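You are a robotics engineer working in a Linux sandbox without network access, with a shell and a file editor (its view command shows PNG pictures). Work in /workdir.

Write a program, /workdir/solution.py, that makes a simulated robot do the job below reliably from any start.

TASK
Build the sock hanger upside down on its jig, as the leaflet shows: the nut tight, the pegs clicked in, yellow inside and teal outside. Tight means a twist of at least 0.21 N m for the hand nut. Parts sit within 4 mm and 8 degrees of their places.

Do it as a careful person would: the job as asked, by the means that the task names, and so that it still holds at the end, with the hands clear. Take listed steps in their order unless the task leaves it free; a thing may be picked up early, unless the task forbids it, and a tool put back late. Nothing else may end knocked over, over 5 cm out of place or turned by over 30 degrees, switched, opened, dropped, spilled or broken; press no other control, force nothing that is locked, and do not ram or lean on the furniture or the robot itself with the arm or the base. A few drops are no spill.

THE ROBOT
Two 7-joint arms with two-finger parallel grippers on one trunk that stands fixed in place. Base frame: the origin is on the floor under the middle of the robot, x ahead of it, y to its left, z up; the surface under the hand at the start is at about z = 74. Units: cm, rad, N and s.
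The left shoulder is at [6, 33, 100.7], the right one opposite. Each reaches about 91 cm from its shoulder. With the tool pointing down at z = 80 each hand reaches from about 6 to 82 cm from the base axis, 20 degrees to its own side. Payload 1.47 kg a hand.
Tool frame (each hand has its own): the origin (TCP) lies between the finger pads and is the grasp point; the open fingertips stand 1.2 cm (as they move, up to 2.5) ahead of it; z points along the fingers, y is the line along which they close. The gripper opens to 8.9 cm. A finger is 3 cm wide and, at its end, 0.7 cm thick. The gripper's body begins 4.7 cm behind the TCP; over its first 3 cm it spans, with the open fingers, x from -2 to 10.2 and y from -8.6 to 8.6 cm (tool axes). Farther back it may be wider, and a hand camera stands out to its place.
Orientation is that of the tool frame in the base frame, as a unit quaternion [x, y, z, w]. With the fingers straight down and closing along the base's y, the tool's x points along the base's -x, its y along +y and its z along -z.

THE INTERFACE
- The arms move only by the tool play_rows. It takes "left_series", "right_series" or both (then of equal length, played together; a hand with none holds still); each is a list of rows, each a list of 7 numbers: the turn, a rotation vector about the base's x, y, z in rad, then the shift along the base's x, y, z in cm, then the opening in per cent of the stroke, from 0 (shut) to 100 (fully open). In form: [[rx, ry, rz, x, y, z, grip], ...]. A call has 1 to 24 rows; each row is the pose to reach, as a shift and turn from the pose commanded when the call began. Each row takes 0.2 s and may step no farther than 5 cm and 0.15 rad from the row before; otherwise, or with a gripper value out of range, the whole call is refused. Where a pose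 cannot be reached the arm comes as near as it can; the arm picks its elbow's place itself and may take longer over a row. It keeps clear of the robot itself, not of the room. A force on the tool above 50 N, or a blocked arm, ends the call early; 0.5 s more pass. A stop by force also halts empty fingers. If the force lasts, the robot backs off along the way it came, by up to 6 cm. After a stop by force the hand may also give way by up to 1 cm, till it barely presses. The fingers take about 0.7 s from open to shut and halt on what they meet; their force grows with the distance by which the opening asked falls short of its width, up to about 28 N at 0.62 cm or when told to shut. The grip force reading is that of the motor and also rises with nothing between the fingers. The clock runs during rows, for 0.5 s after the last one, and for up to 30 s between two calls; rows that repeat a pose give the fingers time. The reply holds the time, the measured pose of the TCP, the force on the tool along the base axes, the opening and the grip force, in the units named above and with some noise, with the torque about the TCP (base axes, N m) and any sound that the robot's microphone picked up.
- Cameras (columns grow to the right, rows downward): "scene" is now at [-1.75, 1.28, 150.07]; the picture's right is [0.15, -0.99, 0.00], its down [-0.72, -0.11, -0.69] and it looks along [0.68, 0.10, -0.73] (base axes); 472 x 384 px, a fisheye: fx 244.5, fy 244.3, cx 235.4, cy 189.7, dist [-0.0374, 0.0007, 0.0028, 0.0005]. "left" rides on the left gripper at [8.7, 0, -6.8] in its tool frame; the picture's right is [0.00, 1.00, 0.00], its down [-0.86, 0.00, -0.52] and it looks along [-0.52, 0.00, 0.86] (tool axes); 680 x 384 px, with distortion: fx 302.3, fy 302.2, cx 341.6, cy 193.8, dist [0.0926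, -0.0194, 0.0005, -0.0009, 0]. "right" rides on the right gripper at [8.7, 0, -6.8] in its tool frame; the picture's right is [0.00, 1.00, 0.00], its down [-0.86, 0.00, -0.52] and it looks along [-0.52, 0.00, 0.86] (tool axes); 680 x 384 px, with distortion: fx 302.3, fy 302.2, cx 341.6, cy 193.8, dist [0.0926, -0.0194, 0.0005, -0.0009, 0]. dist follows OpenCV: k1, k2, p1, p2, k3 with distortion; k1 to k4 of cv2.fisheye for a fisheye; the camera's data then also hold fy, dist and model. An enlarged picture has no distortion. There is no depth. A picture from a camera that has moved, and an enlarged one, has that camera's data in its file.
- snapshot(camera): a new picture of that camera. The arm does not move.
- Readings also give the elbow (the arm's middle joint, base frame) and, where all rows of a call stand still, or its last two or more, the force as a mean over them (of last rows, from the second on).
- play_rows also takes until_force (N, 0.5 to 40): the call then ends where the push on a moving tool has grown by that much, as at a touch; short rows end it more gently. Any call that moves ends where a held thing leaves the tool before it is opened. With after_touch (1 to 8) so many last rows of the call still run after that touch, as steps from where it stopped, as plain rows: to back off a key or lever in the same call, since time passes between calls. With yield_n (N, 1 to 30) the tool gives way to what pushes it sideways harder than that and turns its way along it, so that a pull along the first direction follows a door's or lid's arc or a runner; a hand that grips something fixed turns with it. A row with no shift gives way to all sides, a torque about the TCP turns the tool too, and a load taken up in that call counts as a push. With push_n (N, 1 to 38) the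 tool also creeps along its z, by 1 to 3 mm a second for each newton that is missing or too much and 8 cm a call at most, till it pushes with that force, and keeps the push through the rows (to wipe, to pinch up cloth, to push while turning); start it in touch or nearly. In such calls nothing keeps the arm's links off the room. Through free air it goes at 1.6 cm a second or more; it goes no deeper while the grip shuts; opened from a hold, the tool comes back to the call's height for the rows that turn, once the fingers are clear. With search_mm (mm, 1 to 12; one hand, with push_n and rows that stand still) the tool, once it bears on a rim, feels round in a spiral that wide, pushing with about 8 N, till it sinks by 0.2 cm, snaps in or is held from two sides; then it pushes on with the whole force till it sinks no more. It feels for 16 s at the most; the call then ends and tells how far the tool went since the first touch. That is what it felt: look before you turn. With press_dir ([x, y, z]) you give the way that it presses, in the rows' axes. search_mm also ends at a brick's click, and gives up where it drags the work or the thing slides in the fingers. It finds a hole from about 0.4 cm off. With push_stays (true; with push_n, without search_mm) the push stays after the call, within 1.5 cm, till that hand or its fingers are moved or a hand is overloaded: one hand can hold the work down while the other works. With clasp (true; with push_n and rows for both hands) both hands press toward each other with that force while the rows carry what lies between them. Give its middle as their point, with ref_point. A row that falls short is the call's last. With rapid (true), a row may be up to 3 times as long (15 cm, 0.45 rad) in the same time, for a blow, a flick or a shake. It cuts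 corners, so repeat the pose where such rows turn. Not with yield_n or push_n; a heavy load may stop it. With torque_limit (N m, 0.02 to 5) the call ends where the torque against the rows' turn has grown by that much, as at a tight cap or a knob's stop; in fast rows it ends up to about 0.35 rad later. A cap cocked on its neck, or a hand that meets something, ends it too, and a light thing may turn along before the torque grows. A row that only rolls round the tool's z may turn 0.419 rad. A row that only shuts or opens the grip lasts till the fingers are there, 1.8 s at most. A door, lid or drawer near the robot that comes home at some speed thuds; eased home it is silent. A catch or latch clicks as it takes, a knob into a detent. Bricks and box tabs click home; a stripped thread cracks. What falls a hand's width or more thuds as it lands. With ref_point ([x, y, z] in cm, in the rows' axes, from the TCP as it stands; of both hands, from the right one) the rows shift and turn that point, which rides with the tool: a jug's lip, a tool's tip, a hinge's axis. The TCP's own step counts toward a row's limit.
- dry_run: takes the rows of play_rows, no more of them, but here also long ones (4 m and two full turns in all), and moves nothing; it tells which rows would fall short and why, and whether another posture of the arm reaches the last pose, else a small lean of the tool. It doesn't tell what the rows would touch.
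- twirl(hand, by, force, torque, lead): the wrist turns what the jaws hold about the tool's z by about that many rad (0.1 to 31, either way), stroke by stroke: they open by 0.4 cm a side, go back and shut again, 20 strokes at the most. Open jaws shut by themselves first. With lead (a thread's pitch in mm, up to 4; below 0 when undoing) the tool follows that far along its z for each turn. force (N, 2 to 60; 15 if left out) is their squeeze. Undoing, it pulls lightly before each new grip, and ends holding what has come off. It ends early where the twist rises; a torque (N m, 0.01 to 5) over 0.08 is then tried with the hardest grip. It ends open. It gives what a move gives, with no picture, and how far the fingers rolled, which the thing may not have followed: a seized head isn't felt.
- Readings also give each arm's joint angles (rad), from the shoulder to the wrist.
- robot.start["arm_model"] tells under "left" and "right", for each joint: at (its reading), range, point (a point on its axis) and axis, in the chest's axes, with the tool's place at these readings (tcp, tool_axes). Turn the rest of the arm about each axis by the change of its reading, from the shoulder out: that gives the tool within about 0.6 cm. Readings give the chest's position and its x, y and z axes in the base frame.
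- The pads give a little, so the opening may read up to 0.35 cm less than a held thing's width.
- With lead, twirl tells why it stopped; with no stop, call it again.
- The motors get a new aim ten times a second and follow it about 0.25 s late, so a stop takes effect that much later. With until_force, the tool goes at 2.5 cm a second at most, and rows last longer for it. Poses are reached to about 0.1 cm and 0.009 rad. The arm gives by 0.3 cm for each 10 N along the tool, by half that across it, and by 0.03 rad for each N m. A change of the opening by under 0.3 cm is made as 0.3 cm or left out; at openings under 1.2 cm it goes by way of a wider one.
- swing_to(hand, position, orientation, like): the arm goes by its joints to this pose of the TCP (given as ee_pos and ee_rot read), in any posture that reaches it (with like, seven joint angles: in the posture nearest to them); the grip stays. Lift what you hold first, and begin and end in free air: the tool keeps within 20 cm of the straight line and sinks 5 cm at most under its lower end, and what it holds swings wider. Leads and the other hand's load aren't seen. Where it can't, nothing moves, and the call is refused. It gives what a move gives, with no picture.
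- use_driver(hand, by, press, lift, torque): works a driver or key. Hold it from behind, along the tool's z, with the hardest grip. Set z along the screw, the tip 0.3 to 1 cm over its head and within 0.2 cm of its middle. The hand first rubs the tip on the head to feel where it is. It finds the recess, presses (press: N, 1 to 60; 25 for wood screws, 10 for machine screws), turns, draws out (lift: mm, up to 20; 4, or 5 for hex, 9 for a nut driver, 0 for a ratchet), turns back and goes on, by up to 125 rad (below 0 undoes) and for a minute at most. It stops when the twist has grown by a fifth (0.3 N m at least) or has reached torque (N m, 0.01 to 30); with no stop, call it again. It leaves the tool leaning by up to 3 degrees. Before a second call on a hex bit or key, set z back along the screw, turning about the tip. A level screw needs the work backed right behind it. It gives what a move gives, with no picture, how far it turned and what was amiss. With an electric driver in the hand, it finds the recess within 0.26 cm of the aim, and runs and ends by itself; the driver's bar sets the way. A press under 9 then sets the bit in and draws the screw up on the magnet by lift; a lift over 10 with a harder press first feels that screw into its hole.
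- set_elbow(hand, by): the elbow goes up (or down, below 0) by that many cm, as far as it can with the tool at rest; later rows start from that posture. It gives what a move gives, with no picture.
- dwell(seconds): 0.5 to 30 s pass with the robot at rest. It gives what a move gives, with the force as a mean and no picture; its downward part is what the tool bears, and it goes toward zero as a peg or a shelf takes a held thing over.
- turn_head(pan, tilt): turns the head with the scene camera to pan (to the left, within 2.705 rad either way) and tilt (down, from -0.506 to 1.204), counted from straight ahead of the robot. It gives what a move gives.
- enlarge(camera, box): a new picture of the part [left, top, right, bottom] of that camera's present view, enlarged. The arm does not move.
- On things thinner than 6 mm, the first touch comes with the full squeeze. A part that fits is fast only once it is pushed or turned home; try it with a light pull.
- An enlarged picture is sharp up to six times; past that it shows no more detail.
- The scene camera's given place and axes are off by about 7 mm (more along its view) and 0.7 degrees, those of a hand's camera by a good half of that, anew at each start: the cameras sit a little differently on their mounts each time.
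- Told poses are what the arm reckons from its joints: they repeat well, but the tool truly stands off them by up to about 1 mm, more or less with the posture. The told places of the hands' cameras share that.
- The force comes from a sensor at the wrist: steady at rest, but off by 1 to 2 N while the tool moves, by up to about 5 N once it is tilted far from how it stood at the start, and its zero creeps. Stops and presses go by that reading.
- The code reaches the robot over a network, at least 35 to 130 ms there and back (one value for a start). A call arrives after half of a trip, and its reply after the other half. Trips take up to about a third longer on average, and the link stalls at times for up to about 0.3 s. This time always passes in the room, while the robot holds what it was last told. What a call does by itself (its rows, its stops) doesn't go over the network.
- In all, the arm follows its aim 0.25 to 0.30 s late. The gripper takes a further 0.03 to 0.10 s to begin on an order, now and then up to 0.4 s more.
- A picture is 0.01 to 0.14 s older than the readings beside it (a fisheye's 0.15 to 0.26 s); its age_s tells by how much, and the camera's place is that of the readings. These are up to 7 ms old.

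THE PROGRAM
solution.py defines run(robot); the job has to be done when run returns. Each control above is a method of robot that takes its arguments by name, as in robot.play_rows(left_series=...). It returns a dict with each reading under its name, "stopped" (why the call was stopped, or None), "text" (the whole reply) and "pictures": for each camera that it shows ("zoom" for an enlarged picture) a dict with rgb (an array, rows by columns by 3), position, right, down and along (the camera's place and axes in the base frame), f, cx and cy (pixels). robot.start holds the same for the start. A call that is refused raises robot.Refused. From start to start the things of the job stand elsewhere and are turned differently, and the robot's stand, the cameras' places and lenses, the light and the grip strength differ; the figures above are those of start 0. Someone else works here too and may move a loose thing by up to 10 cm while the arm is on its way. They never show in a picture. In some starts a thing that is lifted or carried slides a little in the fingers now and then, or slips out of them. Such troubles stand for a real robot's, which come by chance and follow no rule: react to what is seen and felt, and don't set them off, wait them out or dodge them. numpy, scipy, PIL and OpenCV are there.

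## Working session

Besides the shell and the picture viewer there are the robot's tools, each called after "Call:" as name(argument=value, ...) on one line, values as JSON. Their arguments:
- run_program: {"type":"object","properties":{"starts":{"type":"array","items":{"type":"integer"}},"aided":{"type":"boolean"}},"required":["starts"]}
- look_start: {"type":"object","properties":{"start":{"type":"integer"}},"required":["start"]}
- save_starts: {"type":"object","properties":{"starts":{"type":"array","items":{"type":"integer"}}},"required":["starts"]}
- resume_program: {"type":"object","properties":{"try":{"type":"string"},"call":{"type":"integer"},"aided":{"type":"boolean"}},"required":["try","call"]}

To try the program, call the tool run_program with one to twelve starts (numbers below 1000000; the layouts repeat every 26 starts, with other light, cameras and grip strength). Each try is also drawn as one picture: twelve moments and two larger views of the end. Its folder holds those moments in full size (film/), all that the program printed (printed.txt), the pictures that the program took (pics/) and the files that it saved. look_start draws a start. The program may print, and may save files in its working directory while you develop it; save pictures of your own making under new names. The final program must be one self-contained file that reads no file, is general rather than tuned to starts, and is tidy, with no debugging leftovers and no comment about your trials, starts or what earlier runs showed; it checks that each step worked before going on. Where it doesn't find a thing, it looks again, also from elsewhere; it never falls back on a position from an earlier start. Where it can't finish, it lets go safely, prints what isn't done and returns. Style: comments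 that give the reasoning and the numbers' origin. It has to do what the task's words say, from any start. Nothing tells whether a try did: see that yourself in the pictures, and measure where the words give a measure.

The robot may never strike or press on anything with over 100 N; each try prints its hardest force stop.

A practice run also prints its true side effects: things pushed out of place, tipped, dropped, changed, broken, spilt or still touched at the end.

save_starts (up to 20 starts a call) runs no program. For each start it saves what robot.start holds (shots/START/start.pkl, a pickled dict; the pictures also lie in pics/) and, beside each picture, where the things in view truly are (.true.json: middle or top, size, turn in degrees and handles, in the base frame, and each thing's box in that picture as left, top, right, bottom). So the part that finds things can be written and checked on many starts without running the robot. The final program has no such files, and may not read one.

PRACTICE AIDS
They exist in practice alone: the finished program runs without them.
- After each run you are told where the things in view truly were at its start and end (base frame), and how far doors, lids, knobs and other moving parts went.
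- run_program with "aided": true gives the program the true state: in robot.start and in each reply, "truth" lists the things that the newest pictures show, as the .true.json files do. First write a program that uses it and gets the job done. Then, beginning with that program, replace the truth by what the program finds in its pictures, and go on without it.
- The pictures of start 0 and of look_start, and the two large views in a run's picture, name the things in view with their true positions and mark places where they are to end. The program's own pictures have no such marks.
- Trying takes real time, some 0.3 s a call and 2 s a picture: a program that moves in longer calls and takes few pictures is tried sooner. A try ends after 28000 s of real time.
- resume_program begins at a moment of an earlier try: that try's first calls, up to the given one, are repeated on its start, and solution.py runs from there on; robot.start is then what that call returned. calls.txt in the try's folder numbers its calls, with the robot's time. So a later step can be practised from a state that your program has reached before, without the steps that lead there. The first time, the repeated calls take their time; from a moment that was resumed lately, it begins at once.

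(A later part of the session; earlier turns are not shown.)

```bash
cd /workdir && cat src/a_head.py src/c_hand.py
```

```text
"""Builds the sock hanger upside down on its jig: six arms, the locking disc, the hand nut, the yellow and the teal pegs.

Lengths are cm, angles rad, forces N; poses are 4x4 matrices in the base frame unless a name says otherwise.
The hanger's arms are called bars here, to tell them from the robot's arms.
"""
import contextlib
import copy
import functools
import itertools
from collections import namedtuple

import cv2
import numpy as np
from scipy.ndimage import gaussian_filter1d, map_coordinates
from scipy.spatial.transform import Rotation

# ---------------------------------------------------------------- sizes of the kit, measured in its pictures and by touch
TABLE = 74.0
JIG_TOP, JIG_RADIUS, JIG_THICK = 81.68, 15.5, 1.35
JIG_LEG = (11.2, 9.95, 1.55)                         # half its length, how far it stands to the side, half its thickness
HUB_RADIUS = 4.68                                    # of the jig's opening; the hub lies flush in it and can spin
PIN_CIRCLE, PIN_HEIGHT = 2.7, 1.25
RIB_END, RIB_HEIGHT = 4.6, 1.0
STUD_HEIGHT = 4.65
# A bar's frame: origin on its upper face over the pin's hole, x toward the sockets.
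BAR_FROM, BAR_TO, BAR_WIDTH, BAR_HEIGHT = -0.65, 13.05, 1.2, 1.4
SOCKET = {'yellow': 5.8, 'teal': 11.8}
PIN_HOLE_RADIUS, SOCKET_RADIUS, RING_RADIUS = 0.385, 0.3, 0.52
# The disc's and the nut's frames: origin in the middle of the upper face.
DISC_RADIUS, DISC_PLATE, DISC_HEIGHT, BOSS_RADIUS, DISC_BORE = 4.4, 0.4, 1.6, 1.5, 0.55
NUT_RADIUS, NUT_WIDTH, NUT_HEIGHT, NUT_BORE = 1.57, 3.3, 1.4, 0.52       # the radius is the mean, the width is over its lobes
# A peg's frame: origin at the stem's tip, z up the peg, x across its two levers.
PEG_HEIGHT, PEG_THICK, PEG_PLUG = 7.3, 1.2, 0.8
PEG_IN_RACK = TABLE + 0.7
RACK_PITCH, RACK_SIZE = (4.5, 4.2), (12.8, 15.8, 1.5)
# The leaflet's frame: origin in the middle of its front foot, x toward its back.
LEAFLET_WIDTH, LEAFLET_HEIGHT, LEAFLET_SETBACK, LEAFLET_DEPTH = 42.0, 26.6, 14.1, 19.0

# ---------------------------------------------------------------- the robot, from its description and its arm model
STROKE = 8.9
UPPER_ARM, FOREARM, WRIST_OFFSET, WRIST_TO_TCP = 29.77, 35.12, 7.6, 24.68
FOREARM_SKEW = 0.22                                  # of the fifth joint's axis from the line between elbow and wrist
FINGERS_DOWN = np.diag([-1.0, 1.0, -1.0, 1.0])
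CAMERA_MOUNT = np.array([[0, -0.8559, -0.5171, 8.7], [1, 0, 0, 0], [0, -0.5171, 0.8559, -6.84], [0, 0, 0, 1]])
UP = np.array([0.0, 0.0, 1.0])


class Trouble(Exception):
    """A step did not work out; the caller tidies up, looks again and tries anew."""


class DeadEnd(Trouble):
    """A trouble that another try would not mend."""


class Stuck(DeadEnd):
    """No part of the kind that is due can be seen or reached."""


# ---------------------------------------------------------------- poses
def shift(x=0.0, y=0.0, z=0.0):
    pose = np.eye(4)
    pose[:3, 3] = x, y, z
    return pose


def turn(x=0.0, y=0.0, z=0.0):
    pose = np.eye(4)
    pose[:3, :3] = Rotation.from_rotvec([x, y, z]).as_matrix()
    return pose


def nudge(six):
    """A small change of pose: a shift, then a turn."""
    return shift(*six[:3]) @ turn(*six[3:6])


def shifts(offsets):
    poses = np.tile(np.eye(4), (len(offsets), 1, 1))
    poses[:, :3, 3] = offsets
    return poses


def turns(vectors):
    poses = np.tile(np.eye(4), (len(vectors), 1, 1))
    poses[:, :3, :3] = Rotation.from_rotvec(vectors).as_matrix()
    return poses


def inverse(pose):
    return np.linalg.inv(pose)


def carry(pose, points):
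    """Points given in a pose's frame, in the frame that the pose is given in; takes stacks of poses too."""
    return np.asarray(points, float) @ np.swapaxes(pose[..., :3, :3], -1, -2) + pose[..., None, :3, 3]


def unit(vectors):
    return vectors / np.maximum(np.linalg.norm(vectors, axis=-1, keepdims=True), 1e-9)


def heading(pose):
    return np.arctan2(pose[1, 0], pose[0, 0])


def nearest_turn(angle, to, period=2 * np.pi):
    return to + (angle - to + period / 2) % period - period / 2


def turn_between(start, end):
    return Rotation.from_matrix(end[:3, :3] @ start[:3, :3].T).as_rotvec()


def distance(a, b):
    return float(np.linalg.norm(a[:3, 3] - b[:3, 3]))


def near(a, b, shift_within, turn_within):
    return distance(a, b) < shift_within and np.linalg.norm(turn_between(a, b)) < turn_within


def spokes(count):
    angles = np.arange(count) * 2 * np.pi / count
    return np.stack([np.cos(angles), np.sin(angles), np.zeros(count)], 1)


def grid(*axes):
    return np.array(list(itertools.product(*axes)), float)


def sheet(middle, half, cell):
    """A level square of points round middle: x grows with the row, y with the column."""
    steps = cell * np.arange(-round(half / cell), round(half / cell) + 1)
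    return np.asarray(middle, float) + np.stack(np.meshgrid(steps, steps, [0.0], indexing='ij'), -1)[:, :, 0]


def line(start, end, spacing=1.0):
    start, end = np.asarray(start, float), np.asarray(end, float)
    return np.linspace(start, end, int(np.ceil(np.linalg.norm(end - start) / spacing)) + 1)


# ---------------------------------------------------------------- what the hand must keep clear of
def beyond(over):
    """The gap to a solid from how far points lie beyond its faces; as in all solids' gap, each point is a column."""
    return np.sqrt(np.square(np.maximum(over, 0)).sum(0)) + np.minimum(over.max(0), 0)


class Box:
    def __init__(self, pose, low, high):
        self.pose = pose @ shift(*np.add(low, high) / 2)
        self.half = np.subtract(high, low) / 2
        self.middle, self.extent = self.pose[:3, 3], abs(self.pose[:3, :3]) @ self.half

    def gap(self, points):
        return beyond(abs(self.pose[:3, :3].T @ (points - self.middle[:, None])) - self.half[:, None])


class Easel(Box):
    """The leaflet: a box with its front cut back along the printed face."""

    def __init__(self, pose):
        super().__init__(pose, (0, -LEAFLET_WIDTH / 2, 0), (LEAFLET_DEPTH, LEAFLET_WIDTH / 2, LEAFLET_HEIGHT))
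        self.foot, self.normal = pose[:3, 3], pose[:3, :3] @ unit(np.array([-LEAFLET_HEIGHT, 0, LEAFLET_SETBACK]))

    def gap(self, points):
        """It topples at a touch and its place is known less well than the jig's, so it counts 0.5 cm larger."""
        return np.maximum(super().gap(points), self.normal @ (points - self.foot[:, None])) - 0.5


class Drum:
    """An upright cylinder."""

    def __init__(self, centre, radius, low, high):
        self.middle, self.extent = np.array([centre[0], centre[1], (low + high) / 2]), np.array([radius, radius, (high - low) / 2])

    def gap(self, points):
        x, y, z = points - self.middle[:, None]
        return beyond(np.array([np.sqrt(x * x + y * y) - self.extent[0], abs(z) - self.extent[2]]))


def clearance(points, solids, most=5.0):
    """For each point, the gap to the nearest solid, or to the table, which fingertips may come 0.15 cm nearer to."""
    columns = points.reshape(-1, 3).T.copy()
    gap = np.minimum(columns[2] - TABLE + 0.15, most)
    middles, extents = np.reshape([(solid.middle, solid.extent + most + 0.5) for solid in solids], (-1, 2, 3)).swapaxes(0, 1)
    for k in np.flatnonzero(((middles - extents < columns.max(1)) & (middles + extents > columns.min(1))).all(1)):
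        close = np.flatnonzero((abs(columns - middles[k, :, None]) < extents[k, :, None]).all(0))
        gap[close] = np.minimum(gap[close], solids[k].gap(columns[:, close]))
    return gap.reshape(points.shape[:-1])


def tip_ahead(opening):
    """How far the fingertips stand ahead of the TCP: they swing on links 5.47 cm long, farthest out at 1.8 cm open."""
    return 2.52 - 5.47 + np.sqrt(5.47 ** 2 - (opening / 2 - 0.9) ** 2)


@functools.lru_cache(maxsize=None)
def hand_points(opening):
    """Points on the hand's skin in the tool frame, from its side views, and the gap that each has to keep."""
    side, tip = opening / 2, tip_ahead(opening)
    knuckle, elbow = (side + 1.75, tip - 4.6), (5.3 + 0.38 * opening, -4.1 - 0.035 * opening ** 2)
    finger = np.vstack([grid(np.linspace(-1.5, 1.5, 5), [side + 0.1, side + 0.78], [tip, tip - 1, tip - 2.5, tip - 4]),
                        grid([-0.9, 0, 0.9], [side + 1.35], [tip - 1, tip - 2.2, tip - 3.4])])
    link = np.vstack([line((x, *start), (x, *end)) for x in (-0.9, 0.9)
                      for start, end in ((knuckle, elbow), (elbow, (5.1, -9.0)))])
    body = [grid([-half, 0, half] if z > -5 else [-half, half], np.linspace(-5.15, 5.15, 8), [z])
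            for z, half in ((-4.7, 2.1), (-6.2, 2.3), (-8, 2.6), (-10, 2.9), (-12.5, 3.3), (-15.5, 3.75))]
    body += [grid([-1.5, 0, 1.5], [-5.15, 5.15], [-6.2, -8, -10, -12.5, -15.5]),
             grid([-5.5, -4.3], [-1.6, 0, 1.6], [-8, -10, -12])]                       # the box on the hand's back
    body += [line((start[0], y, start[1]), (end[0], y, end[1]), 1.3) for y in (-1.3, 0, 1.3)
             for start, end in (((7.3, -7.4), (9.5, -6.2)), ((9.5, -6.2), (11, -8.8)), ((3.6, -11.5), (7.3, -8.8)))]  # camera
    body += [radius * spokes(12) + [0, 0, z] for radius, z in ((5.4, -17), (6, -21), (7, -25), (7, -30))]   # wrist
    parts = [finger, finger * [1, -1, 1], link, link * [1, -1, 1], np.vstack(body)]
    return np.vstack(parts), np.concatenate([np.full(len(part), gap) for part, gap in zip(parts, (0.22, 0.22, 0.35, 0.35, 0.45))])


def finger_pieces(opening):
    """What the hand's camera sees of the fingers, as convex pieces in the tool frame, a little enlarged."""
    side, tip = opening / 2, tip_ahead(opening)
    pieces = [grid([-1.55, 1.55], [side - 0.08, side + 0.85], [tip + 0.1, tip - 5.0]),
              grid([-1.1, 1.1], [side, side + 1.45], [tip - 0.8, tip - 5.0]),
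              np.vstack([grid([-1.2, 1.2], [side + 0.3, side + 2.4], [tip - 3.4]), grid([-1.2, 1.2], [side + 1.5, 5.9 + 0.38 * opening], [-5.5])])]
    return pieces + [piece * [1, -1, 1] for piece in pieces]


# A wide open finger's outline: the pad's tip and far side, the finger's tip and back, and its rib; y counts from the pad.
FINGER_EDGES = [Edge.straight(np.multiply(start, [1, side, 1]), np.multiply(end, [1, side, 1]), np.multiply(outward, [1, side, 1]), (0.5, 0.5, 0.5), 0.12)
                .moved(shift(y=side * (STROKE - 0.01) / 2)) for side in (-1, 1) for start, end, outward in (
                    ((1.1, 0, 1.03), (-1.1, 0, 1.03), (0, 0, 1)), ((-1.45, 0, 0.5), (-1.45, 0, -2.2), (-1, 0, 0)),
                    ((1.5, 0.3, 1.02), (1.5, 0.6, 1.02), (0, 0, 1)), ((1.5, 0.76, 0.7), (1.5, 0.76, -0.6), (0, 1, 0)),
                    ((0.9, 1.3, -1.3), (0.9, 1.3, -2.3), (0, 1, 0)))]


# ---------------------------------------------------------------- a hand
class Hand:
    def __init__(self, robot, side):
        self.robot, self.side = robot, side
        self.sign = 1 if side == 'left' else -1
        self.shoulder = np.add(robot.start['chest position'], robot.start['arm_model'][side]['point'][1])
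        self.mount, self.parked, self.sag = CAMERA_MOUNT, False, 0.0
        self.clicked = False
        self.take_up(None)
        self.note(robot.start)
        self.opening = self.width                    # as asked for; width is as read

    def call(self, control, **arguments):
        try:
            return self.note(getattr(self.robot, control)(**arguments))
        except self.robot.Refused as refusal:
            raise Trouble(f'the robot refused a move: {refusal}') from refusal

    def note(self, reply):
        self.reply = reply
        self.pose = shift(*reply[self.side + '_ee_pos']) @ shift(z=-self.sag)
        self.pose[:3, :3] = Rotation.from_quat(reply[self.side + '_ee_rot']).as_matrix()
        self.width = reply[self.side + '_grip_width']
        self.joints = np.array(reply[self.side + '_joint angles'])
        self.force = np.array(reply.get(self.side + '_mean force', reply[self.side + '_contact_force']), float)
        self.twist = reply[self.side + '_ft_torque'][2]
        self.clicked |= 'snap' in str(reply.get('heard'))
        return reply

    def take_up(self, kind, held=None, span=0.0):
        """Notes what the fingers hold: its kind, its pose in the tool frame and its width between them."""
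        self.kind, self.held, self.span = kind, held, span

    def correct_height(self, view, sag):
        """The tool truly stands a millimetre or two off its told height; this takes in what a picture shows of that."""
        self.sag += sag
        for pose in (self.pose, view.pose, view.tool):
            pose[2, 3] -= sag

    # ---- reach
    def posture(self, poses):
        """For each tool pose, the span from the shoulder to the wrist, and the spin from where the last joint ends.

        That joint cannot turn the camera past the forearm; an elbow that leans moves that place by up to 0.4 rad.
        """
        axis = poses[..., :3, 2]
        back = self.shoulder - (poses[..., :3, 3] - WRIST_TO_TCP * axis)
        along = (back * axis).sum(-1)
        across = back - along[..., None] * axis
        spin = np.arctan2((np.cross(poses[..., :3, 0], unit(across)) * axis).sum(-1), (poses[..., :3, 0] * unit(across)).sum(-1))
        return np.hypot(np.linalg.norm(across, axis=-1) - WRIST_OFFSET, along), spin % (2 * np.pi)

    def bend(self, poses):
        """For each tool pose, how far the wrist bends down from the forearm's axis, with the elbow up.

        Near zero the fifth joint whirls round, and the wrist may come out of it flipped, with little reach left.
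        """
        axis = poses[..., :3, 2]
        wrist = poses[..., :3, 3] - WRIST_TO_TCP * axis - self.shoulder
        normal = unit(np.cross(UP, wrist))
        wrist = wrist + WRIST_OFFSET * np.cross(normal, axis)
        span = np.linalg.norm(wrist, axis=-1)
        sag = np.arccos(np.clip((FOREARM ** 2 + span ** 2 - UPPER_ARM ** 2) / (2 * FOREARM * span), -1, 1)) + FOREARM_SKEW
        return np.arctan2((np.cross(unit(wrist), axis) * normal).sum(-1), (unit(wrist) * axis).sum(-1)) - sag

    def stretch(self, poses):
        """For each tool pose, the cm by which the arm could still stretch or fold, or its wrist straighten; a rad counts 30 cm."""
        span = self.posture(poses)[0]
        return np.minimum(np.minimum(UPPER_ARM + FOREARM - span, span - 15.0), 30 * (self.bend(poses) - 0.05))

    def slack(self, poses):
        """For each tool pose, the cm that the arm has to spare with its elbow up; below zero it is out of reach."""
        return np.minimum(self.stretch(poses), 30 * (np.pi - 0.5 - abs(self.posture(poses)[1] - np.pi)))

    def room(self, poses, opening, solids):
        """For each tool pose, by how much the hand keeps more than its gaps, and the forearm 1 cm.

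        The forearm is about 10 cm thick and, with the elbow up, stays above the line from the wrist to the shoulder.
        """
        points, gaps = hand_points(round(opening, 1))
        wrists = poses[:, :3, 3] - WRIST_TO_TCP * poses[:, :3, 2]
        forearm = wrists[:, None] + unit(self.shoulder - wrists)[:, None] * np.arange(4, 36, 2)[:, None]
        underside = (forearm[:, :, None] + np.vstack([-5 * UP, 4 * spokes(6) - 3 * UP])).reshape(len(poses), -1, 3)
        return np.minimum((clearance(carry(poses, points), solids) - gaps).min(-1), clearance(underside, solids).min(-1) - 1.0)

    def effort(self, start, end):
        """A cost for the time that it takes from poses to poses."""
        return 0.01 * np.linalg.norm(end[..., :3, 3] - start[..., :3, 3], axis=-1) + 0.12 * abs(self.posture(end)[1] - self.posture(start)[1])

    def coordinates(self, pose):
        """Range, bearing and height from the shoulder, the tool's lean, and its spin from the last joint's end."""
        x, y = pose[:2, 3] - self.shoulder[:2]
        bearing = np.arctan2(y, x)
        normal = np.cross(-UP, pose[:3, 2])
        lean = unit(normal) * np.arccos(np.clip(-pose[2, 2], -1, 1))
        spin = heading(turn(*-lean) @ pose @ FINGERS_DOWN) - bearing
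        return np.array([np.hypot(x, y), bearing, pose[2, 3], *lean[:2], nearest_turn(spin, self.posture(pose)[1])])

    def standing(self):
        """The coordinates as the tool stands; near the last joint's end only its reading tells on which side the spin is."""
        coordinates = self.coordinates(self.pose)
        return np.r_[coordinates[:5], nearest_turn(coordinates[5], np.pi + self.sign * self.joints[6])]

    def pose_at(self, coordinates):
        reach, bearing, z, lean_x, lean_y, spin = coordinates
        place = shift(*(self.shoulder[:2] + reach * np.array([np.cos(bearing), np.sin(bearing)])), z)
        return place @ turn(lean_x, lean_y) @ turn(z=spin + bearing) @ FINGERS_DOWN

    # ---- moves
    def rows(self, poses):
        return [[*map(float, turn_between(self.pose, pose)), *map(float, pose[:3, 3] - self.pose[:3, 3]),
                 float(np.clip(100 * self.opening / STROKE, 0, 100))] for pose in poses]

    def play(self, poses, **options):
        """Plays poses as rows, twenty to a call so that no call turns by half a turn; ends at the first stop."""
        for first in range(0, len(poses), 20):
            if self.call('play_rows', **{self.side + '_series': self.rows(poses[first:first + 20])}, **options)['stopped']:
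                break
        return self.reply['stopped']

    def move(self, goal, step=2.0, rest=0, **options):
        """Goes in a straight line, step cm to a row."""
        twist, way = turn_between(self.pose, goal), goal[:3, 3] - self.pose[:3, 3]
        count = int(max(1, np.ceil(np.linalg.norm(way) / step), np.ceil(np.linalg.norm(twist) / 0.12)))
        poses = []
        for part in np.arange(1, count + 1) / count:
            poses.append(turn(*twist * part) @ self.pose)
            poses[-1][:3, 3] = self.pose[:3, 3] + way * part
        return self.play(poses + [goal] * rest, **options)

    def feel(self, goal, force, step=0.5):
        """Goes slowly, and stops where it meets something."""
        return self.move(goal, step, until_force=force)

    def grip(self, opening):
        self.opening = opening
        return self.play([self.pose] * 2)

    def holds(self, width):
        """The pads give, so the opening may read 0.35 cm under a held thing's width."""
        return self.opening == 0 and width - 0.45 < self.width < width + 0.35

    def route(self, goal, solids):
        """The lowest way to a pose that the arm reaches and that keeps 1.5 cm more than the hand's gaps, else the best."""
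        start, end = self.standing(), self.coordinates(goal)
        best = (-np.inf, None)
        for rise, draw in sorted(grid([0, 3, 6, 10, 14, 19, 25], [0, 3, 7, 12, 18]).tolist(), key=sum):
            corners = [start, start.copy(), end.copy(), end]
            for corner in corners[1:3]:
                corner[0] = min(corner[0], max(start[0], end[0], 55.0) - draw)
                corner[2] = max(corner[2], min(start[2], end[2]) + rise)
            poses = []
            for a, b in zip(corners, corners[1:]):
                length = np.hypot(np.hypot(b[0] - a[0], max(a[0], b[0]) * (b[1] - a[1])), b[2] - a[2])
                lean = max(np.hypot(*a[3:5]), np.hypot(*b[3:5]))                  # lean and spin add up more, the more it leans
                angle = np.linalg.norm([b[3] - a[3], b[4] - a[4], b[5] - a[5] + b[1] - a[1]]) * max(1, 0.85 + 0.3 * lean)
                count = int(np.ceil(max(length / 4.0, angle / 0.125) - 0.01))
                poses += [self.pose_at(a + (b - a) * k / (2 * count)) for k in range(1, 2 * count + 1)]
            poses = np.array([self.pose] + poses)
            room, slack = self.room(poses, max(self.opening, self.width), solids), self.stretch(poses)
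            if self.kind:
                room = np.minimum(room, clearance(carry(poses @ self.held, self.kind.skin), solids).min(1) - 0.2)
            # Near its two ends the way need only be as free as those are.
            ends = [np.linalg.norm(poses[:, :3, 3] - poses[k, :3, 3], axis=1) for k in (0, -1)]
            need = np.minimum(1.5, np.minimum(room[0] + 0.1 * ends[0], room[-1] + 0.1 * ends[1]) - 0.05)
            merit = min((room - need).min(), slack.min() - min(0.5, slack[0], slack[-1]) + 0.1)
            if merit >= 0:
                return list(poses[2::2])
            if (room >= np.minimum(need, 0)).all() and merit > best[0]:
                best = merit, list(poses[2::2])
        if best[0] < -1.5:
            raise Trouble('no free way')
        return best[1]

    def travel(self, goal, solids):
        """The repeated last row lets the arm come to rest before a picture is taken."""
        stopped = self.play(self.route(goal, solids) + [goal])
        if not stopped:
            self.raise_elbow()
        if not stopped and not near(self.pose, goal, 0.3, 0.03):
            stopped = self.move(goal, rest=1)
        if stopped or distance(self.pose, goal) > 0.6:
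            raise Trouble(stopped or 'a pose is out of reach')

    def raise_elbow(self):
        """The arm lets its elbow drift to the side, which costs reach and shifts the last joint's end."""
        wrist = self.pose[:3, 3] - WRIST_TO_TCP * self.pose[:3, 2]
        if abs((self.reply[self.side + '_elbow'] - self.shoulder) @ unit(np.cross(UP, wrist - self.shoulder))) > 9:
            self.call('set_elbow', hand=self.side, by=20)

    @property
    def flipped(self):
        return self.joints[5] < -0.3 or abs(self.joints[4]) > 2.2

    @property
    def wound_up(self):
        """Whether the shoulder's first and third joints have turned against each other, toward their ends."""
        return abs(self.joints[2]) > 1.5

    def unwind(self, pose):
        """Only at the parking place, since the tool may swing 20 cm wide; the angles are those of a flat posture there."""
        like = [-1.0, -0.5, 0.0, 2.27, 0.0, 1.4, float(self.sign * (self.posture(pose)[1] - np.pi))]
        with contextlib.suppress(Trouble):
            self.call('swing_to', hand=self.side, position=pose[:3, 3].tolist(),
                      orientation=Rotation.from_matrix(pose[:3, :3]).as_quat().tolist(), like=like)

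    # ---- pictures
    def look(self):
        return View(self.robot.snapshot(camera=self.side)['pictures'][self.side], self.pose, self.mount, self.width)

    def calibrate(self):
        """Finds how the camera truly sits on the hand, by the dark outline of the wide open fingers; gives the view, or None."""
        picture = self.robot.snapshot(camera=self.side)['pictures'][self.side]
        view = View(picture)
        view.pose = CAMERA_MOUNT
        # The mounts are said to be off by about 0.4 cm, more along the view, and 0.4 degrees.
        seen, shares = fit([view], lambda view, pose: FINGER_EDGES, np.eye(4), [0.25, 0.25, 0.45, 0.005, 0.005, 0.005],
                           (1.0, 0.4, 0.15, 0.08), CAMERA_MOUNT)
        if shares.mean() < 0.7:
            return None
        self.mount = inverse(seen) @ CAMERA_MOUNT
        return View(picture, self.pose, self.mount, self.width)
```

```bash
cd /workdir && sed -n 276,312p src/i_job.py; cat src/d_parts.py
```

```text
                bench.bumps.append(Part(kind, target.pose).middle)
                bench.traces.append(bench.bumps[-1])
                raise Trouble(f'something lies where the {kind.name} was to rest')
        raise Trouble(f'the {kind.name} does not go on')

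    def measure_hold(self, hand, view):
        """How the part lies in the fingers: the pads fix it sideways, but it may slide and turn between them.

        Only a bar is long enough to show a millimetre of depth or a degree of tilt, so for the other parts
        those are taken to be as they were picked, unless they have plainly changed.
        """
        kind, pads, spans = hand.kind, view.tool @ shift(z=tip_ahead(hand.width) - 0.6), (0.6, 0.25, 0.1)
        expected = view.tool @ hand.held
        pose, shares = fit([view], kind.edges, expected, [0.4, 0.03, 0.25, 0.015, 0.08, 0.015], spans, pads)
        change = inverse(pads) @ pose @ inverse(expected) @ pads
        print(' hold', change[:3, 3].round(2), turn_between(np.eye(4), change).round(3), shares.round(2), looks_like(view, kind, pose), hand.width)  # DEBUG
        if kind is not BAR and abs(change[2, 3]) < 0.2 and abs(change[0, 2]) < 0.05:
            pose, shares = fit([view], kind.edges, expected, [0.3, 0.03, 0.04, 0.01, 0.01, 0.01], spans, pads)
            change = inverse(pads) @ pose @ inverse(expected) @ pads  # DEBUG
            print(' hold2', change[:3, 3].round(2), turn_between(np.eye(4), change).round(3), shares.round(2))  # DEBUG
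        if shares[0] > 0.4:
            hand.take_up(kind, inverse(view.tool) @ pose, hand.span)

    def aim_at_socket(self, view, kind, target):
        """The peg's place by the socket's own ring and its bar's edges; a bar has a degree of play between the ribs."""
        bar, ring = self.bench.seat(BAR, target.seat), RINGS[kind.tint]
        view = view.behind(self.bench.hanger_pieces(DISC, NUT, *PEGS.values()))

        def edges(view, pose):
            outline = BAR.outline(view, pose)
            return [ring, outline.only(abs(outline.points[:, 0] - SOCKET[kind.tint]) < 3)]

        pose, shares = fit([view], edges, bar, [0.2, 0.3, 0, 0, 0, 0.01], (0.4, 0.2, 0.1), bar @ shift(SOCKET[kind.tint]))
        print(' socket', (inverse(target.pose) @ pose @ inverse(bar) @ target.pose)[:3, 3].round(2), shares.round(2))  # DEBUG
        if shares.max() < 0.4 and view.shows(carry(bar, ring.points)).mean() > 0.5:
            raise Trouble('the socket is not where it should be')
        return pose @ inverse(bar) @ target.pose if shares.max() > 0.4 else target.pose
# ---------------------------------------------------------------- the loose parts
def barrel(radius, low, high, count=24):
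    return np.vstack([radius * spokes(count) + z * UP for z in (low, high)])


def rounded_box(low, high, cut):
    corners, middle = grid(*zip(low, high)), np.add(low, high) / 2
    return np.vstack([corners - cut * np.sign(corners - middle) * (1 - axis) for axis in np.eye(3)])


def prism(*corners):
    """A piece of a peg, from its outline in x and z."""
    return np.array([(x, y, z) for x, z in corners for y in (-PEG_THICK / 2, PEG_THICK / 2)])


class Kind:
    """A part's shape and looks.

    pieces are convex, each given by its corners. Going outward over the part's outline the mix of red, green and blue
    rises. face is points that show its colour from any side. circles are the edges of holes and rings in its upper face.
    pinches are the ways to take it, each as the point between the pads, the line along which they close, the width,
    how far the tips reach below it, and a cost. lies are the turns in which it rests on a table.
    """

    def __init__(self, name, tint, mix, pieces, face, circles=(), pinches=(), lies=(np.eye(4),), spacing=0.2):
        self.name, self.tint, self.mix, self.pieces, self.face = name, tint, mix, pieces, face
        self.circles, self.pinches, self.lies, self.spacing = list(circles), pinches, lies, spacing
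        self.corners = np.vstack(pieces)
        self.low, self.high = self.corners.min(0), self.corners.max(0)
        self.middle = (self.low + self.high) / 2
        spine = np.eye(3)[np.argmax(self.high - self.low)] * np.max(self.high - self.low) / 2
        self.spine = line(self.middle - 0.9 * spine, self.middle + 0.9 * spine, 0.6)
        self.skin = np.vstack([self.corners, self.spine])

    def at(self, pose):
        return [carry(pose, piece) for piece in self.pieces]

    def outline(self, view, pose):
        eye = carry(inverse(pose), [view.eye])[0]
        axes = pose[:3, :3].T @ view.pose[:3, :3]
        points, along, inner = [], [], []
        for piece in self.pieces:
            local = (piece - eye) @ axes
            hull = piece[cv2.convexHull((local[:, :2] / np.maximum(local[:, 2:], 0.1)).astype(np.float32), returnPoints=False)[:, 0]]
            sides = np.roll(hull, -1, 0) - hull
            reach = np.r_[0, np.cumsum(np.linalg.norm(sides, axis=1))]
            marks = np.arange(self.spacing / 2, reach[-1], self.spacing)
            which = np.searchsorted(reach, marks) - 1
            along.append(unit(sides[which]))
            points.append(hull[which] + along[-1] * (marks - reach[which])[:, None])
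            inner.append(points[-1] - piece.mean(0))
        points, along, inner = np.vstack(points), np.vstack(along), np.vstack(inner)
        outward = unit(np.cross(along, points - eye))
        outward *= np.sign((outward * inner).sum(1))[:, None]
        beyond = points + outward * 2.5 * np.linalg.norm(points - eye, axis=1)[:, None] / view.focal[0]
        return Edge(points, along, outward, self.mix).only(view.read(view.cover(self.at(pose)), carry(pose, beyond)) < 0.5)

    def edges(self, view, pose):
        facing = unit(view.eye - carry(pose, [self.middle])[0]) @ pose[:3, 2] > 0.3
        return [self.outline(view, pose)] + (self.circles if facing else [])

    def nearest_lie(self, pose):
        return max(self.lies, key=lambda lie: lie[2, :3] @ pose[2, :3])

    def resting(self, point, turned, level):
        """The pose, turned so, with its middle over the point and its lowest corner on the level."""
        pose = turned @ shift(*-self.middle)
        return shift(point[0], point[1], level - carry(pose, self.corners)[:, 2].min()) @ pose


X, Y = np.eye(3)[:2]
RINGS = {'yellow': Edge.circle((SOCKET['yellow'], 0, 0), RING_RADIUS, (0, 0, 1), 24),
         'teal': Edge.circle((SOCKET['teal'], 0, 0), RING_RADIUS, (1, 0, 0), 24)}
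# A bar is best held just outside the hub's ribs: near the hole, so that a push on the pin has little leverage on the grip.
BAR = Kind('bar', None, (-0.7, 0, -0.7), [rounded_box((BAR_FROM, -BAR_WIDTH / 2, -BAR_HEIGHT), (BAR_TO, BAR_WIDTH / 2, 0), 0.12)],
           line(X, 11 * X), [Edge.circle((0, 0, 0), PIN_HOLE_RADIUS, (1, 0, 0), 24), *RINGS.values()],
           [((x, 0, -BAR_HEIGHT / 2), axis, width, 0.4, 0.12 * abs(x - 4.5))
            for x in np.arange(0.5, 13) for axis, width in ((Y, BAR_WIDTH), (UP, BAR_HEIGHT))],
           [turn(x=quarter * np.pi / 2) for quarter in range(4)], spacing=0.5)
DISC = Kind('disc', 'blue', (0.7, 0, -0.7),
            [barrel(DISC_RADIUS, -DISC_HEIGHT, DISC_PLATE - DISC_HEIGHT, 48), barrel(BOSS_RADIUS, -DISC_HEIGHT, 0)],
            barrel(3.6, -1.3, -1.2, 12), [Edge.circle((0, 0, 0), DISC_BORE, (0, 0, 1), 24)],
            [((0, 0, -0.7), axis, 2 * BOSS_RADIUS, 0.3, 0) for axis in spokes(24)[:12]], spacing=0.4)
NUT = Kind('nut', 'red', (-0.7, 0.7, 0), [barrel(NUT_RADIUS, -NUT_HEIGHT, 0)],
           barrel(1.1, -0.7, 0, 12), [Edge.circle((0, 0, 0), NUT_BORE, (1, 0, 0), 24)],
           [((0, 0, -NUT_HEIGHT / 2), axis, NUT_WIDTH, 0.4, 0) for axis in spokes(24)[:12]])
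# Plug, collar, rod, the two levers, and the jaws with their nearly parallel waist.
PEG_PIECES = [barrel(0.275, 0, PEG_PLUG, 12), barrel(0.55, PEG_PLUG, 1.3, 16), barrel(0.18, 1.3, 4.4, 8),
              *[prism((side * 0.92, 1.78), (side * 0.7, 1.75), (side * 0.28, 4.45), (side * 0.61, 4.45)) for side in (-1, 1)],
              prism((-0.61, 4.4), (-0.57, 6.0), (-0.3, PEG_HEIGHT), (0.3, PEG_HEIGHT), (0.57, 6.0), (0.61, 4.4))]
PEG_PINCHES = [((0, 0, 5.6), Y, PEG_THICK, 1.0, 0), ((0, 0, 4.9), Y, PEG_THICK, 1.0, 1.5), ((0, 0, 5.6), X, 1.2, 1.0, 6),
               ((0, 0, 3.0), Y, PEG_THICK, 1.0, 7), ((0, 0, 1.8), X, 1.84, 1.0, 8)]         # by the levers only to fetch a fallen one
PEG_LIES = [turn(x=side * np.pi / 2) for side in (-1, 1)] + [turn(y=side * (np.pi / 2 + 0.08)) for side in (-1, 1)]     # flat, and on a lever
PEGS = {tint: Kind(tint + ' peg', tint, mix, PEG_PIECES, line(2.2 * UP, 6.8 * UP, 0.3), (), PEG_PINCHES, PEG_LIES)
        for tint, mix in (('yellow', (-0.4, 0, 1)), ('teal', (1, -0.6, 0)))}
# The rack's frame: origin in the middle of its board, at the height of the pegs' tips.
BOARD = Kind('rack', 'wood', (-2.0, 2.0, 0), [grid([-0.5, 0.5], [-0.5, 0.5], [0, 1]) * RACK_SIZE + (TABLE - PEG_IN_RACK) * UP], None, spacing=0.5)


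class Part:
    """A part and where it is; range is how far the camera was that saw it there."""

    def __init__(self, kind, pose, range=0.0):
        self.kind, self.pose, self.range = kind, pose, range

    @property
    def middle(self):
        return carry(self.pose, [self.kind.middle])[0]

    @property
    def upright(self):
        return self.pose[2, 2] > 0.9

    def pieces(self):
        return self.kind.at(self.pose)

    def solids(self):
        if self.kind in (DISC, NUT) and self.upright:
            return [Drum(piece.mean(0), np.ptp(piece[:, 0]) / 2, piece[:, 2].min(), piece[:, 2].max()) for piece in self.pieces()]
        return [Box(self.pose, self.kind.low, self.kind.high)]
```

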